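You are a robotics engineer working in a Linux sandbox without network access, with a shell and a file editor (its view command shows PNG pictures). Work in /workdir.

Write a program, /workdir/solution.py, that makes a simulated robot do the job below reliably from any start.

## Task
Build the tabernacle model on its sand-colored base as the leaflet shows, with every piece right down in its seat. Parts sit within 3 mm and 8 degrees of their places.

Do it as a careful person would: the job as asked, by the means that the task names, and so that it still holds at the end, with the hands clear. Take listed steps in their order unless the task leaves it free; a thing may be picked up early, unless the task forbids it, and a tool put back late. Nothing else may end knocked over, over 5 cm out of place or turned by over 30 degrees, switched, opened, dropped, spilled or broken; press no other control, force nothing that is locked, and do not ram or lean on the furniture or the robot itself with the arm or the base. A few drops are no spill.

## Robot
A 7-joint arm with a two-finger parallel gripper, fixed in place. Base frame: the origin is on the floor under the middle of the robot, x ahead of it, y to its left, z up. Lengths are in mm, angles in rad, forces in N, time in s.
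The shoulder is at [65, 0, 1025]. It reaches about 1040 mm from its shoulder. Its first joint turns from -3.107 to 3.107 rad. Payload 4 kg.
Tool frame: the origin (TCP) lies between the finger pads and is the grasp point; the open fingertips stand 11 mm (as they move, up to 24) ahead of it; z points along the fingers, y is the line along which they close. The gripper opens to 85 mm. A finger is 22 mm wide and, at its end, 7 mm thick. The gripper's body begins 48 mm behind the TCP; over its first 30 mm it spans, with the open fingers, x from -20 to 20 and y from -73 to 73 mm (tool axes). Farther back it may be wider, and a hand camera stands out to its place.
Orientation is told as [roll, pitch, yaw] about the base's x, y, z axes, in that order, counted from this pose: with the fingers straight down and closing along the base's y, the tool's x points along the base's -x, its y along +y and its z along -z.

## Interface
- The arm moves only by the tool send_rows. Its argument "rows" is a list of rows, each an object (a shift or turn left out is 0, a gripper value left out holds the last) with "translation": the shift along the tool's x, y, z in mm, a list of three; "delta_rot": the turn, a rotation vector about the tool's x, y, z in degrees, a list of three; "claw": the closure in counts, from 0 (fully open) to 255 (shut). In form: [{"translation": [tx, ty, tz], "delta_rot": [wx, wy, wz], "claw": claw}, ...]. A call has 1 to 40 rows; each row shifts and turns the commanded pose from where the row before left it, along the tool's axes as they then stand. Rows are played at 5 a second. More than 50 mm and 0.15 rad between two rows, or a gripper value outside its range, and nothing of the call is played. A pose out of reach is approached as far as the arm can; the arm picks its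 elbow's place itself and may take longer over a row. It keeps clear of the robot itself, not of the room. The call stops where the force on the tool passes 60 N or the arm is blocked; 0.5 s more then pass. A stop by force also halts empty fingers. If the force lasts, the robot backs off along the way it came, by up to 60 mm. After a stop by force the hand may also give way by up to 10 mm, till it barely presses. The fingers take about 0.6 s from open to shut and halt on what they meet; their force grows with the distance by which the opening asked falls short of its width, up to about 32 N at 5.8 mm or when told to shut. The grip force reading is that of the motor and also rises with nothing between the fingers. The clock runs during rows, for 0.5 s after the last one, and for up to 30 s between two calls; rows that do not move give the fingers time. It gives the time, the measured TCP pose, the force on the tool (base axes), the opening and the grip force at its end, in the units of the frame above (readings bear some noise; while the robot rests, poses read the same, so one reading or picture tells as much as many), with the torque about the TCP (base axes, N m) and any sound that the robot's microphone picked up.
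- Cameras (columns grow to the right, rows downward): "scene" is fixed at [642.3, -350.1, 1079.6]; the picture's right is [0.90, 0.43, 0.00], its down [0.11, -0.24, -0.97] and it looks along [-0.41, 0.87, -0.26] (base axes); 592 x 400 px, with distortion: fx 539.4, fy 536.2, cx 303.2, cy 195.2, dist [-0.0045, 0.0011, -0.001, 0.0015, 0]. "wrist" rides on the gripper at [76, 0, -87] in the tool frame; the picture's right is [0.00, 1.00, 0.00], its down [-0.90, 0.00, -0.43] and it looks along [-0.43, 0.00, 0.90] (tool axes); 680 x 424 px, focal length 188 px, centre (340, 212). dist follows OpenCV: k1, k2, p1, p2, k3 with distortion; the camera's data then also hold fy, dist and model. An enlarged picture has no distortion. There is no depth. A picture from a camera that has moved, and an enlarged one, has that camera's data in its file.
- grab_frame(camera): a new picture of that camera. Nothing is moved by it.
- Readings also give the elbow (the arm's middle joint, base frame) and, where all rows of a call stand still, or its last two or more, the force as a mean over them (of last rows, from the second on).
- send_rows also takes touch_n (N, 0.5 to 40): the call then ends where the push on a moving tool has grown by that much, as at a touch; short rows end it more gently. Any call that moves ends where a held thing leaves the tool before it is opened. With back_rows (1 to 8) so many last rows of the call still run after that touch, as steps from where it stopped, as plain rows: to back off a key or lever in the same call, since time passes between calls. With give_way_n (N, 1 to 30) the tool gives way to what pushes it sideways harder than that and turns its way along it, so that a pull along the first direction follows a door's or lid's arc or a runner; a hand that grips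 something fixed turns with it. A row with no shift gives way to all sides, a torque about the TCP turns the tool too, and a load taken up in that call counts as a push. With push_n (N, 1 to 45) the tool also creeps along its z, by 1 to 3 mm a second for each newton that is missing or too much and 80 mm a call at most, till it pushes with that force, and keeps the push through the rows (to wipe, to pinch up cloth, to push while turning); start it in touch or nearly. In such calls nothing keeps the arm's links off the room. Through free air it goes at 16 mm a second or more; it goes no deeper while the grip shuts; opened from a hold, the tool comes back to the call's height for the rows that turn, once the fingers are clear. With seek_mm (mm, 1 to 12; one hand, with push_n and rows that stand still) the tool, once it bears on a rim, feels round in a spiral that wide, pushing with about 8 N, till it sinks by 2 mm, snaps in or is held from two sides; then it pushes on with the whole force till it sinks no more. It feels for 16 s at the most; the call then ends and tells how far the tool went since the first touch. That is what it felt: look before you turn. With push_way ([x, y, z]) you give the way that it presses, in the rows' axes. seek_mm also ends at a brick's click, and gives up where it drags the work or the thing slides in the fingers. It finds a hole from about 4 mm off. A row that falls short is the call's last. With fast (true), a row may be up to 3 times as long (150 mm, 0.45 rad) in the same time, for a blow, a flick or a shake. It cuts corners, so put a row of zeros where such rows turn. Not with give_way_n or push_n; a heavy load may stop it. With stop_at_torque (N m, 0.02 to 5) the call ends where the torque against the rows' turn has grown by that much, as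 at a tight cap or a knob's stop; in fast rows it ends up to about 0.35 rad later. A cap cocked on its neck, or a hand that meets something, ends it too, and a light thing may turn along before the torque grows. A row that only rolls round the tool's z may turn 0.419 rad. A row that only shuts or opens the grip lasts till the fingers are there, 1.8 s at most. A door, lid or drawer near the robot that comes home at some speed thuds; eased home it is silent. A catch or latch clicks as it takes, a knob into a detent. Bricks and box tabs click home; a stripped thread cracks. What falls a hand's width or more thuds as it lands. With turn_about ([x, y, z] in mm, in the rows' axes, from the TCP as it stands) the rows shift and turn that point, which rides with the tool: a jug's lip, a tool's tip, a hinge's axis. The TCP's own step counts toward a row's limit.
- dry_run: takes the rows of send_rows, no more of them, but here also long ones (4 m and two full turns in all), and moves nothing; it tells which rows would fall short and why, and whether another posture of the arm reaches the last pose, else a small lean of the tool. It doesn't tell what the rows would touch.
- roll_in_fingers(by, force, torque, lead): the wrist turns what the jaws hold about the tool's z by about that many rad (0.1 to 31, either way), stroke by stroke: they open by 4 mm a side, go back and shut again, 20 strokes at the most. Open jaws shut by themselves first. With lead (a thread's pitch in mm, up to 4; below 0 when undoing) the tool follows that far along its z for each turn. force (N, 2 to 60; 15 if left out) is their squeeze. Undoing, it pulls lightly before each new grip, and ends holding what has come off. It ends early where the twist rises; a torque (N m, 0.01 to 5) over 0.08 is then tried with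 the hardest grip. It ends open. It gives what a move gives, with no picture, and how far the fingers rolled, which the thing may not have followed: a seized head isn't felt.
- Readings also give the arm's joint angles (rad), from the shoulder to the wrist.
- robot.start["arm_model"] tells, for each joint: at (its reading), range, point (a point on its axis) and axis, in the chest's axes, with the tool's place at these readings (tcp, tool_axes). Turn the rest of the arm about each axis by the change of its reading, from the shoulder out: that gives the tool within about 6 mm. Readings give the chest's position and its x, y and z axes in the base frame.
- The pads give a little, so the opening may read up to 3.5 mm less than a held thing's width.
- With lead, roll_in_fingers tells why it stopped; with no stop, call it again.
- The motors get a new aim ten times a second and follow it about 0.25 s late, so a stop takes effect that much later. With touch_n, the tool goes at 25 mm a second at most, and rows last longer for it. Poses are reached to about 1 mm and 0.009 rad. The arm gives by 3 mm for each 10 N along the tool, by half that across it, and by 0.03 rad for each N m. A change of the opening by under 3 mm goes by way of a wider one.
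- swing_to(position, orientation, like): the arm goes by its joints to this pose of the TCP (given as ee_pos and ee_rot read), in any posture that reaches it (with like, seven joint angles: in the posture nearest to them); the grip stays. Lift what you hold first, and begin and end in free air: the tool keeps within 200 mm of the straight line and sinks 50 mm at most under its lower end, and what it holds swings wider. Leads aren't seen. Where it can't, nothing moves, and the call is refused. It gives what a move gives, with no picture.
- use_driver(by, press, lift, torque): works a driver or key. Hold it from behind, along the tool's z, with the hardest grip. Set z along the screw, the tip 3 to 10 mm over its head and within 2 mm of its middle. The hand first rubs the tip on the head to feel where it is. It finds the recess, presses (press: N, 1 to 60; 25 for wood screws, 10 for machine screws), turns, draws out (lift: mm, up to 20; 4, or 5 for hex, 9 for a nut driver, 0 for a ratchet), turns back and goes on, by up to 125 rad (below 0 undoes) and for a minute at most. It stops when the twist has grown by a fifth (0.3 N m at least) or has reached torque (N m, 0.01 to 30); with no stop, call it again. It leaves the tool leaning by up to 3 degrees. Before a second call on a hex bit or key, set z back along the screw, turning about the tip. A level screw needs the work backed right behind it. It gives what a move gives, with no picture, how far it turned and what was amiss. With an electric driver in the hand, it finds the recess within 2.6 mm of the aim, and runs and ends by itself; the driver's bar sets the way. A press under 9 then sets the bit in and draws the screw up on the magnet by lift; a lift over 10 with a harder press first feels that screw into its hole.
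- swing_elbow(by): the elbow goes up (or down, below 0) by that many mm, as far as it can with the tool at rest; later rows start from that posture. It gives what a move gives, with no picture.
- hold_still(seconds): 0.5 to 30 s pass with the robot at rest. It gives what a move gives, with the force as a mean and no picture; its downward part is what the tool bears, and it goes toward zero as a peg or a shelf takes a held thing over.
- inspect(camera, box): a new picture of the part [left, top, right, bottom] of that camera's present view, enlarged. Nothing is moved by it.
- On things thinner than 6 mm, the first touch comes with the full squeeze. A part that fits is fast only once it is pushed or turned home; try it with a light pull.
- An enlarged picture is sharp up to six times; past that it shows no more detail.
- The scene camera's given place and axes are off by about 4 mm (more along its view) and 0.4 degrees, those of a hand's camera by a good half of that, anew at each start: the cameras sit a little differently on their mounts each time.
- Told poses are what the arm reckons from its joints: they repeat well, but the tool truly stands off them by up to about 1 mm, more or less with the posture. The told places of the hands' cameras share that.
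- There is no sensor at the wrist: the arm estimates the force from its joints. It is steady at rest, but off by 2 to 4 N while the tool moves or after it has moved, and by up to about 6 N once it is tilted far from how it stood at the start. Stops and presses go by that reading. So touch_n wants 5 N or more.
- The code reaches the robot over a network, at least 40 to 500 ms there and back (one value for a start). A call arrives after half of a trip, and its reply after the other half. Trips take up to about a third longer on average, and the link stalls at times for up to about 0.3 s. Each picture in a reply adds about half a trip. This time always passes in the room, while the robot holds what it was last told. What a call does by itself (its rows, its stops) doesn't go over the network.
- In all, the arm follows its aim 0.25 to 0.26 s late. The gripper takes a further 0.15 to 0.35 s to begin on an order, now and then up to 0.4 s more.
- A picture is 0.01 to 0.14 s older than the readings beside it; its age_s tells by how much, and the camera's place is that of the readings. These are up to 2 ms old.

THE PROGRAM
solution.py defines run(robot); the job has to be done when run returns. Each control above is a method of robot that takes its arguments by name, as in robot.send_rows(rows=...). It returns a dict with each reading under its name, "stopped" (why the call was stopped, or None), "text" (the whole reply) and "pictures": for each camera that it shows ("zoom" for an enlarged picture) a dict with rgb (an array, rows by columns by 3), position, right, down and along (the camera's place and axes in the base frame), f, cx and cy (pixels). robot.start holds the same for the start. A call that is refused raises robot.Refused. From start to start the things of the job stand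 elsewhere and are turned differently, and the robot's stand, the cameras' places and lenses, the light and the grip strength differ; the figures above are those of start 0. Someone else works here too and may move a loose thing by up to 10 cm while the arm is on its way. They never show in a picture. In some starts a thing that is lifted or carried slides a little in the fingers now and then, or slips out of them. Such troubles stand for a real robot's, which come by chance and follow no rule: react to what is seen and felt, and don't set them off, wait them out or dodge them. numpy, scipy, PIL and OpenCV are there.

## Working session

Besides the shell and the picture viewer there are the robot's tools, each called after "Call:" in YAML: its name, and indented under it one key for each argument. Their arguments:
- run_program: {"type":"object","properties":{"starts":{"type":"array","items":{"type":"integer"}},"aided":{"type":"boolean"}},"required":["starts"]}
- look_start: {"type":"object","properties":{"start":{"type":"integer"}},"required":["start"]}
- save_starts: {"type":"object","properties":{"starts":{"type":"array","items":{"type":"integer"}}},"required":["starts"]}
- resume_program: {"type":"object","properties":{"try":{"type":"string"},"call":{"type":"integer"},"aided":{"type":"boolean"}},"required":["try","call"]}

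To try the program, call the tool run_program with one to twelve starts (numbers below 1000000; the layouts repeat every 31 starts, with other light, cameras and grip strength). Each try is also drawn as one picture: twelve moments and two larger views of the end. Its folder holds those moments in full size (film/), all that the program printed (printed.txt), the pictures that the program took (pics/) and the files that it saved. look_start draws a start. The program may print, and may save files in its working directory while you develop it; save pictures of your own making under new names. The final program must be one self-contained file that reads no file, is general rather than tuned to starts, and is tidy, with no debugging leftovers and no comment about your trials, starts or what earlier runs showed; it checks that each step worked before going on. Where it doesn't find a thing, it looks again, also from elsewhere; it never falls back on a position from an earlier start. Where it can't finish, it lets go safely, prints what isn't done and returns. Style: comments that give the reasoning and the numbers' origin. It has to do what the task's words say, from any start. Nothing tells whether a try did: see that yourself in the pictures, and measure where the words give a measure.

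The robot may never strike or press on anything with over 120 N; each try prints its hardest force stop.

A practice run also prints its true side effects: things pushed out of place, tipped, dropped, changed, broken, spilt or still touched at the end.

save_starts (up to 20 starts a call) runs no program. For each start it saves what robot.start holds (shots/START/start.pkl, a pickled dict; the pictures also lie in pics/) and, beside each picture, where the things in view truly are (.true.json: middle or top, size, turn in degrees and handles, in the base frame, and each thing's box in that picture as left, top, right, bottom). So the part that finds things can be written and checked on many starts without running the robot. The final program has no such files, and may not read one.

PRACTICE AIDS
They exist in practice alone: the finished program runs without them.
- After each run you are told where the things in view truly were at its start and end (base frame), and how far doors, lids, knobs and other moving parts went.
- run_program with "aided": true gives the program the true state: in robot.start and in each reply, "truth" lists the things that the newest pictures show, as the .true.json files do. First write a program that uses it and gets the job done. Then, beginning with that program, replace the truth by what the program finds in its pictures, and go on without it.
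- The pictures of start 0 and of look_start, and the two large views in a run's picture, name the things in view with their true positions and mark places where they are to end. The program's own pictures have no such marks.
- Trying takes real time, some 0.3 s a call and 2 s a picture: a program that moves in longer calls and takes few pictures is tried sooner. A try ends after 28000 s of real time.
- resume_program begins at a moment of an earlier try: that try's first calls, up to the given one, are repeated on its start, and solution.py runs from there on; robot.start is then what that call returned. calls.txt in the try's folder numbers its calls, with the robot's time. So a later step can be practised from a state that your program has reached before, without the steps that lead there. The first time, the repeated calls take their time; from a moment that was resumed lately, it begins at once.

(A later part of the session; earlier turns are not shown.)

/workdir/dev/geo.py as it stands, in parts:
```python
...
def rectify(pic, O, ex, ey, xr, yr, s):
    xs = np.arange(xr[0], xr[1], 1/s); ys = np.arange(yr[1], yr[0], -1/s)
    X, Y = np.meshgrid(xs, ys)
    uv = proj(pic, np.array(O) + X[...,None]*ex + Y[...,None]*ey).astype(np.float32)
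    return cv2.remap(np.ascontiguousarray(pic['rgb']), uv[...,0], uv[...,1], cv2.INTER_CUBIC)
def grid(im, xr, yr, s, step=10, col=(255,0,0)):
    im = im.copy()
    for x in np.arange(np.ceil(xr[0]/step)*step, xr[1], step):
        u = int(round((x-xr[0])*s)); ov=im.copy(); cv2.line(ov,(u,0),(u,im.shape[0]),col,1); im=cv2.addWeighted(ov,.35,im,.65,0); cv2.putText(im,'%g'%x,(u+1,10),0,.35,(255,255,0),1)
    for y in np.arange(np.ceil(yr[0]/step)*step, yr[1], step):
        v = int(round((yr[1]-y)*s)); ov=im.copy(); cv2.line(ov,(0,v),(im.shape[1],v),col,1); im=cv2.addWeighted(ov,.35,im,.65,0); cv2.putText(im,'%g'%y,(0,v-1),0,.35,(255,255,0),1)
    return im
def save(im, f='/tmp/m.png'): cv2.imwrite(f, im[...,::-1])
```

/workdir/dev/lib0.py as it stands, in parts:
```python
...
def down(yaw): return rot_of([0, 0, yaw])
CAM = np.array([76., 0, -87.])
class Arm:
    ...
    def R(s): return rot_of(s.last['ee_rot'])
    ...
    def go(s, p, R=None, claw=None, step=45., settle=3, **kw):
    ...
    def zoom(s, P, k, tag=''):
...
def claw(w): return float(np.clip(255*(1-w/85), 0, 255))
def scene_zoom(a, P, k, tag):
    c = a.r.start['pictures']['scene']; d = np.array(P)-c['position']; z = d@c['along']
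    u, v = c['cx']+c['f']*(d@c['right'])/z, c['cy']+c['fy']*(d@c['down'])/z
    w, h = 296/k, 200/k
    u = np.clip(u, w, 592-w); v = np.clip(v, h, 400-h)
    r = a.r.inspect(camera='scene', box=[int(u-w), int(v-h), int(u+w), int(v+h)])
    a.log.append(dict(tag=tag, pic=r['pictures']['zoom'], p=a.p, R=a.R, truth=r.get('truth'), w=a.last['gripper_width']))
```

View /tmp/m.png

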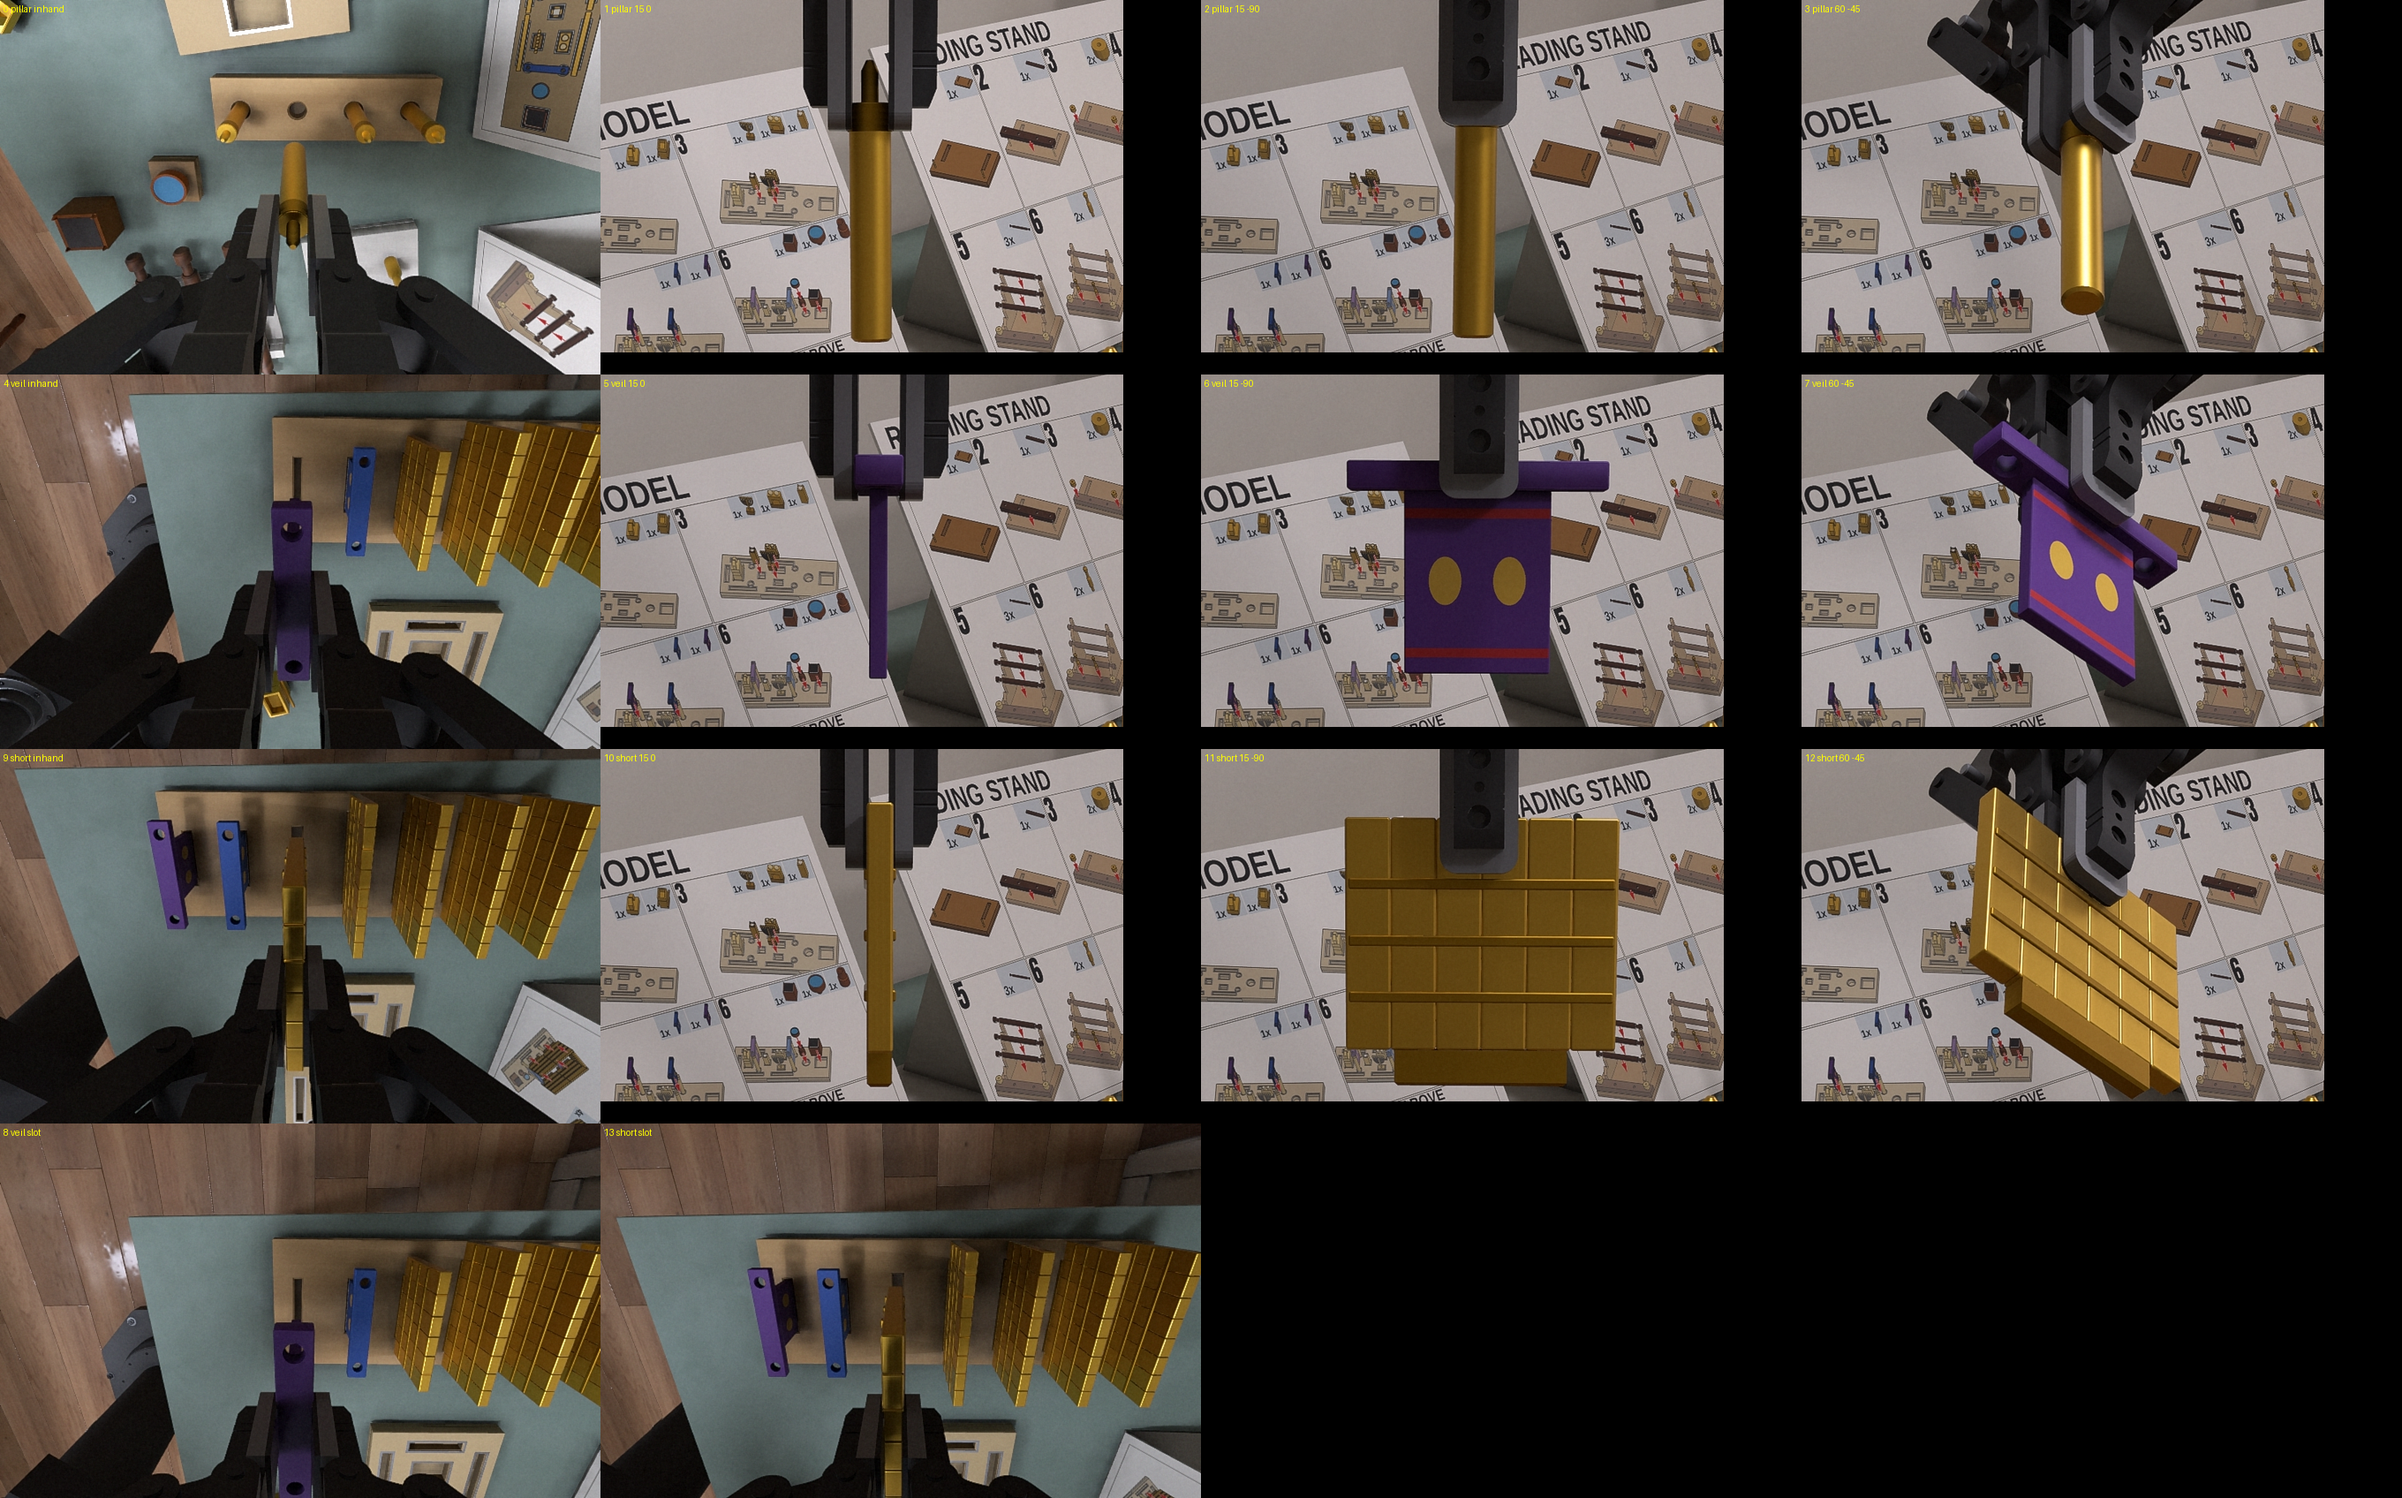

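```bash
cd /workdir; ls runs/007_start2/pics | tail -12; cat > /tmp/a.py <<'EOF'
import sys; sys.path.insert(0,'dev')
from geo import *
import glob
f=sorted(glob.glob('runs/007_start2/pics/*zoom.png'))[-5:]
W=np.zeros((848,2040,3),np.uint8)
for j,x in enumerate(f):
    im=cv2.imread(x); W[424*(j//3):424*(j//3)+im.shape[0],680*(j%3):680*(j%3)+im.shape[1]]=im
cv2.imwrite('/tmp/m1.png',W)
log=pickle.load(open('runs/006_start2/log.pkl','rb'))
rows=[]
for idx in ([1,2,5,9],[10,13,14,17]):
    r=[]
    for i in idx:
        e=log[i]; R=e['R']; ex=R[:,1] if ' 0' in e['tag'] else R[:,0]
        if ex@e['pic']['right']<0: ex=-ex
        xr=(-26,26); yr=(-52,-4)
        r.append(grid(rectify(e['pic'],e['p'],ex,-R[:,2],xr,yr,10),xr,yr,10,step=5))
    rows.append(np.hstack(r))
save(np.vstack(rows))
EOF
python3 /tmp/a.py
```

```text
071_zoom.json
071_zoom.png
085_zoom.json
085_zoom.png
088_zoom.json
088_zoom.png
090_zoom.json
090_zoom.png
093_zoom.json
093_zoom.png
096_zoom.json
096_zoom.png
```

View /tmp/m1.png

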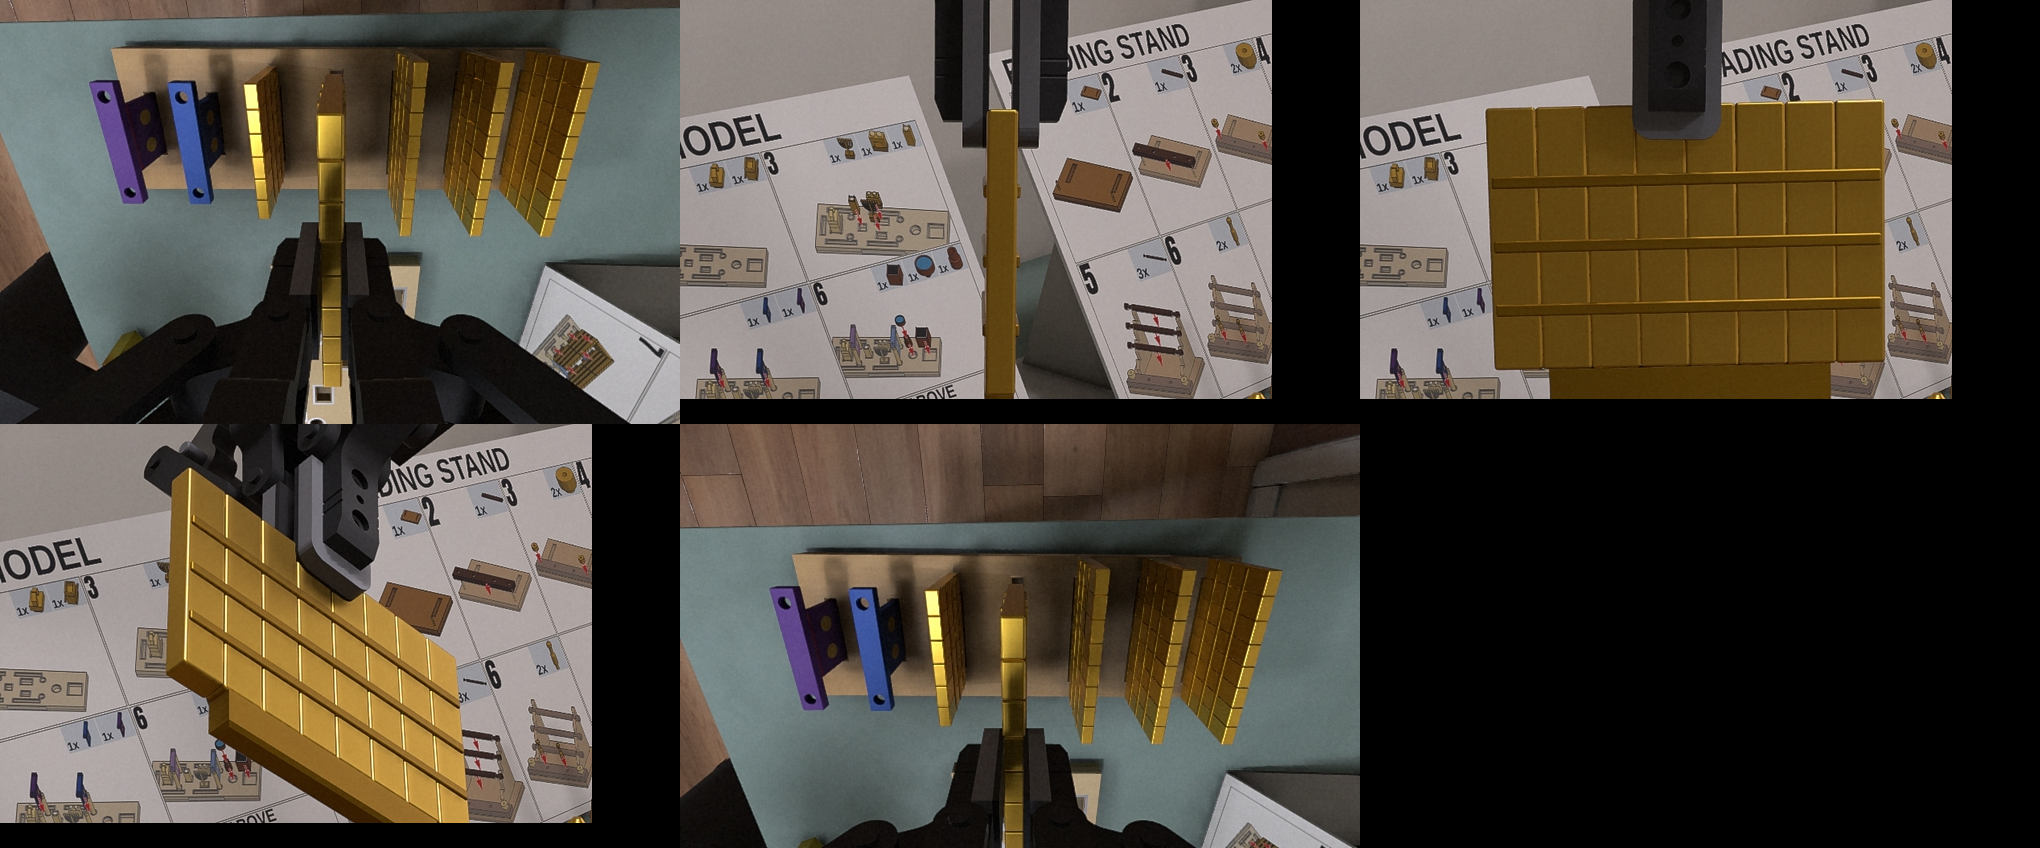

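View /tmp/m.png

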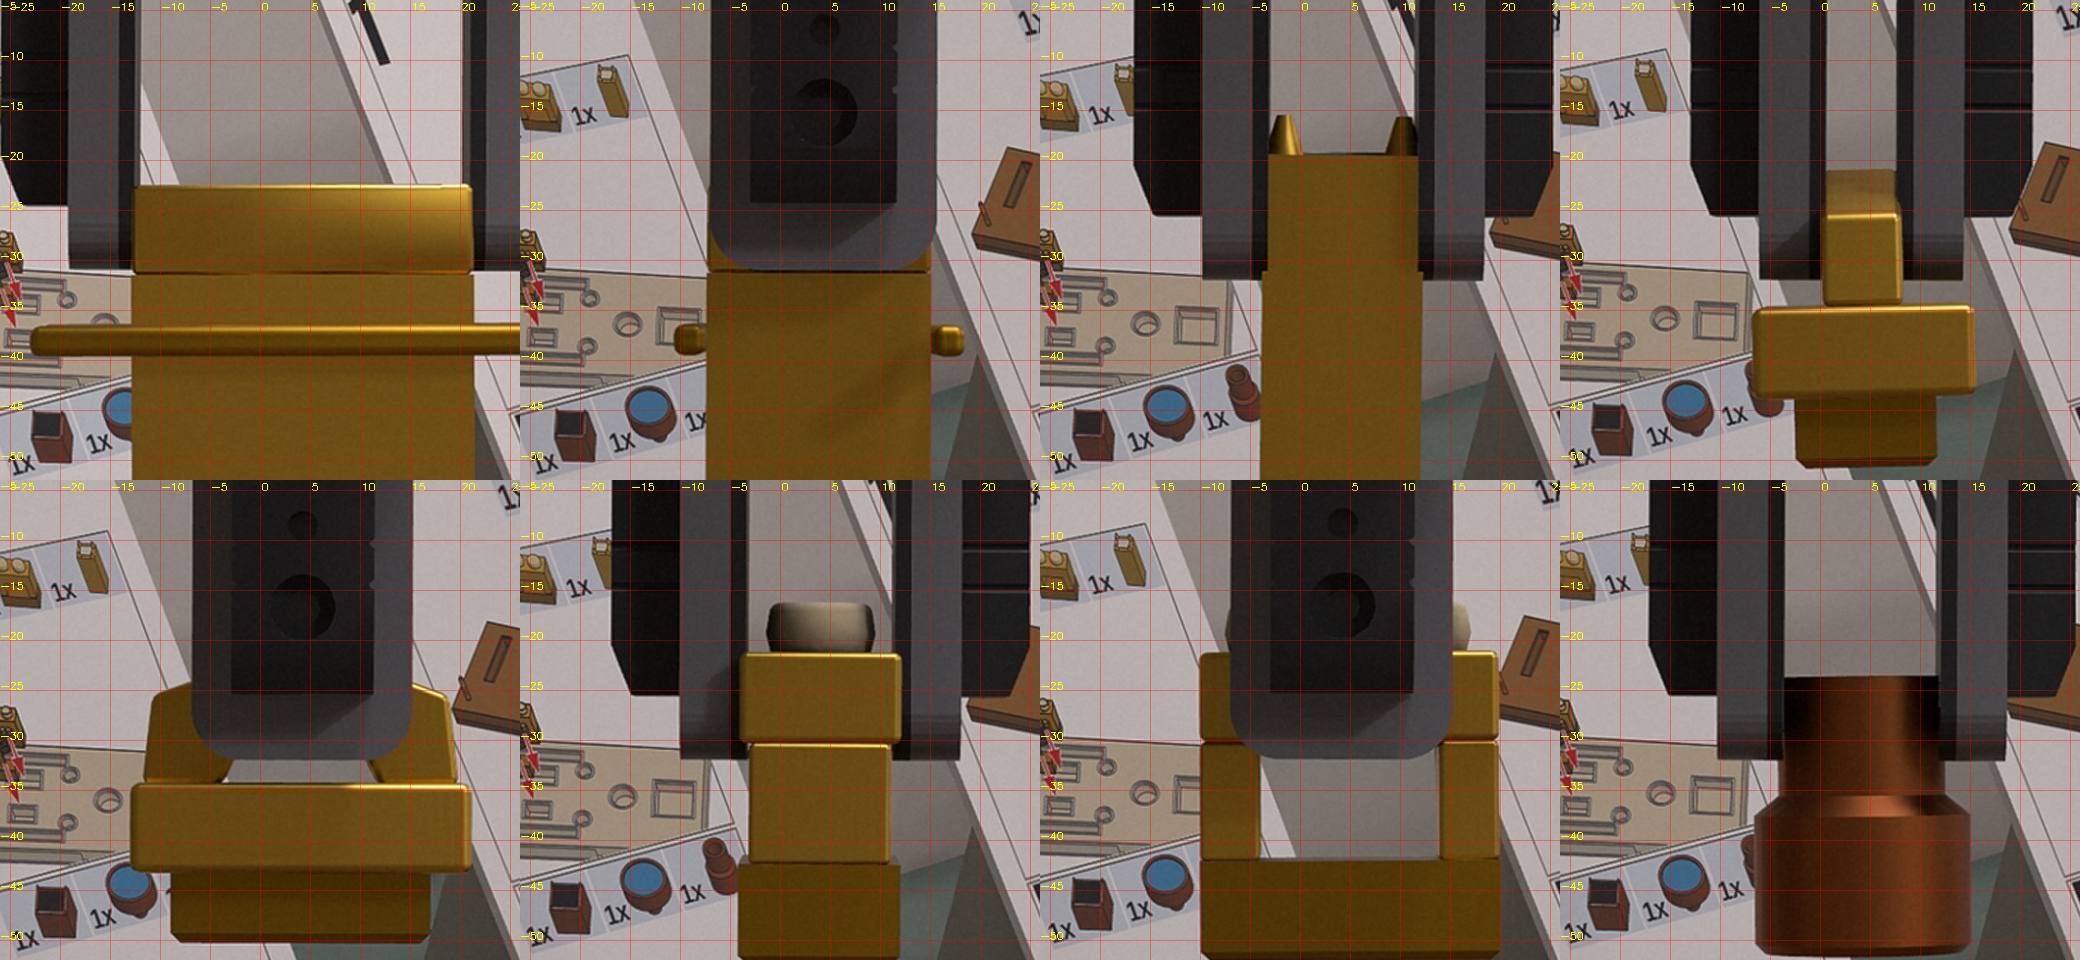

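```bash
cd /workdir; cat > /tmp/a.py <<'EOF'
import sys; sys.path.insert(0,'dev')
from geo import *
log=pickle.load(open('runs/006_start2/log.pkl','rb')); log2=pickle.load(open('runs/007_start2/log.pkl','rb'))
def v(e,xr,yr,s):
    R=e['R']; ex=R[:,1] if ' 0' in e['tag'] else R[:,0]
    if ex@e['pic']['right']<0: ex=-ex
    return grid(rectify(e['pic'],e['p']+ex*3.7,ex,-R[:,2],xr,yr,s),xr,yr,s,step=5)
a=np.hstack([v(log[21],(-20,20),(-80,-10),10),v(log[25],(-24,24),(-80,-10),10),v(log[30],(-24,24),(-80,-10),10),v(log[29],(-12,12),(-80,-10),10),v(log[11],(-20,20),(-80,-10),10)])
b=np.hstack([v(log2[1],(-10,10),(-100,-10),10),v(log2[6],(-42,42),(-100,-10),10),v(log2[5],(-8,8),(-100,-10),10),v(log2[11],(-40,40),(-100,-10),10)])
save(np.vstack([a,b]))
EOF
python3 /tmp/a.py
```

```text
(no output)
```

View /tmp/m.png

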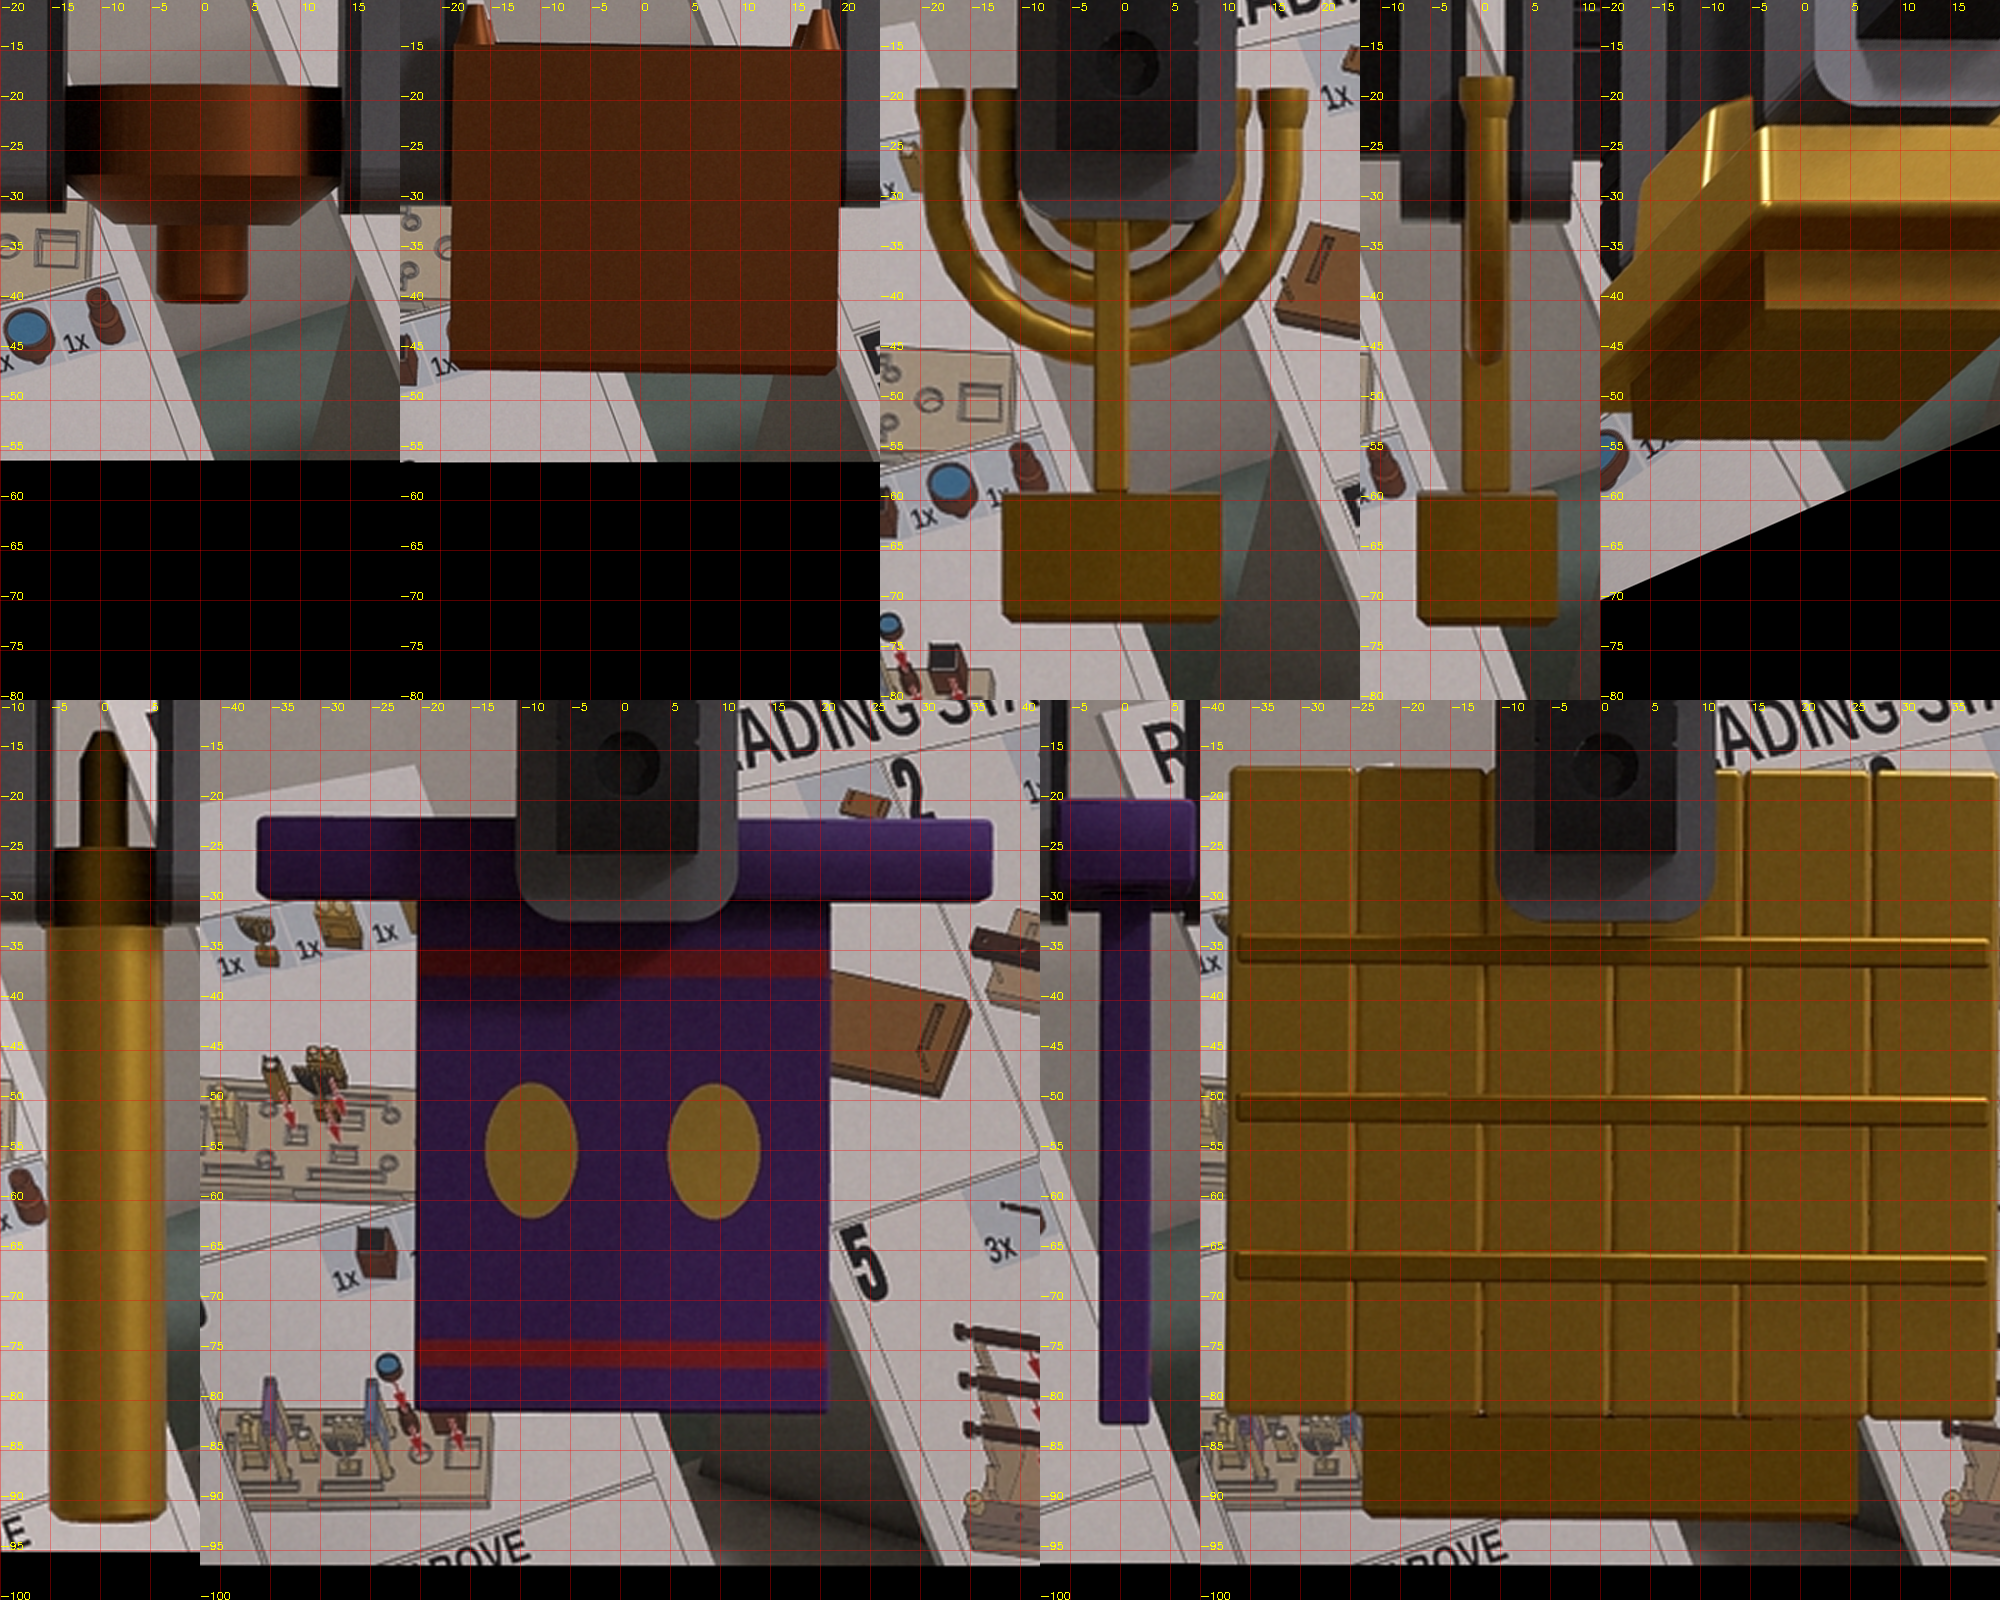

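```bash
cd /workdir; cat dev/lib0.py > solution.py; cat >> solution.py <<'EOF'
def run(robot):
    a = Arm(robot)
    b = [t for t in robot.start['truth'] if t['name']=='tabernacle base'][0]
    B = np.array(b['centre'])+[0,0,9]; by = np.radians(b['yaw'])
    ex = np.array([np.cos(by), np.sin(by), 0]); ey = np.array([-np.sin(by), np.cos(by), 0]); ez=np.array([0,0,1.])
    def cam(X,Y,h,psi,tilt=0):
        R = Rot.from_rotvec(ex*np.radians(tilt)).as_matrix() @ down(by+np.radians(psi)); c = B+ex*X+ey*Y+ez*h
        a.go(c-R@CAM, R, settle=4)
        return c
    p=a.p; az=np.arctan2(p[1],p[0]-60)
    a.go([60+440*np.cos(az),440*np.sin(az),1100], down(by))
    a.zoom(B,1,'first')
    cam(-40,-40,240,0); a.zoom(B,2,'cal0')
    cam(0,-60,380,-90); a.zoom(B,1,'wide'); a.zoom(B,3,'cal1')
    for X,Y in ((-190,-170),(0,-170),(190,-170),(-270,20),(270,20),(0,110)):
        a.zoom(B+ex*X+ey*Y,3.5,'tile')
    cam(40,-40,240,-180); a.zoom(B,2,'cal2')
    cam(0,-20,200,-90); a.zoom(B,1.6,'cal3')
    a.zoom(a.p+a.R[:,2]*15,2,'open')
    cam(0,-90,220,-90,25); a.zoom(B,2,'cal4')
    a.go(a.cp,a.cR,claw=claw(30),settle=6); a.zoom(a.p+a.R[:,2]*15,2,'w30')
    cam(0,-20,200,-90)
    a.go(a.cp,a.cR,claw=claw(8),settle=6); a.zoom(a.p+a.R[:,2]*15,2,'w8')
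    a.save()
    C = robot.start['pictures']['scene']['position']
    if abs(C[0]+593)<2:
        S = np.array([-130,487,1127.])
        d = (S-C)/np.linalg.norm(S-C); side = np.cross([0,0,1],d); side/=np.linalg.norm(side)
        def show(tilt,yaw): return Rot.from_rotvec(side*np.radians(tilt)).as_matrix() @ down(np.radians(yaw)+np.arctan2(d[1],d[0]))
        a.go([100,480,1000],down(-1.5))
        for w in (85, 20):
            for yaw in (-90,0):
                Rs = show(15,yaw)
                a.go(S+Rs[:,2]*75, Rs, claw=claw(w), settle=5)
                scene_zoom(a, S, 1.5, f'grip {w} {yaw}')
        a.save()
EOF
```

```text
(no output)
```

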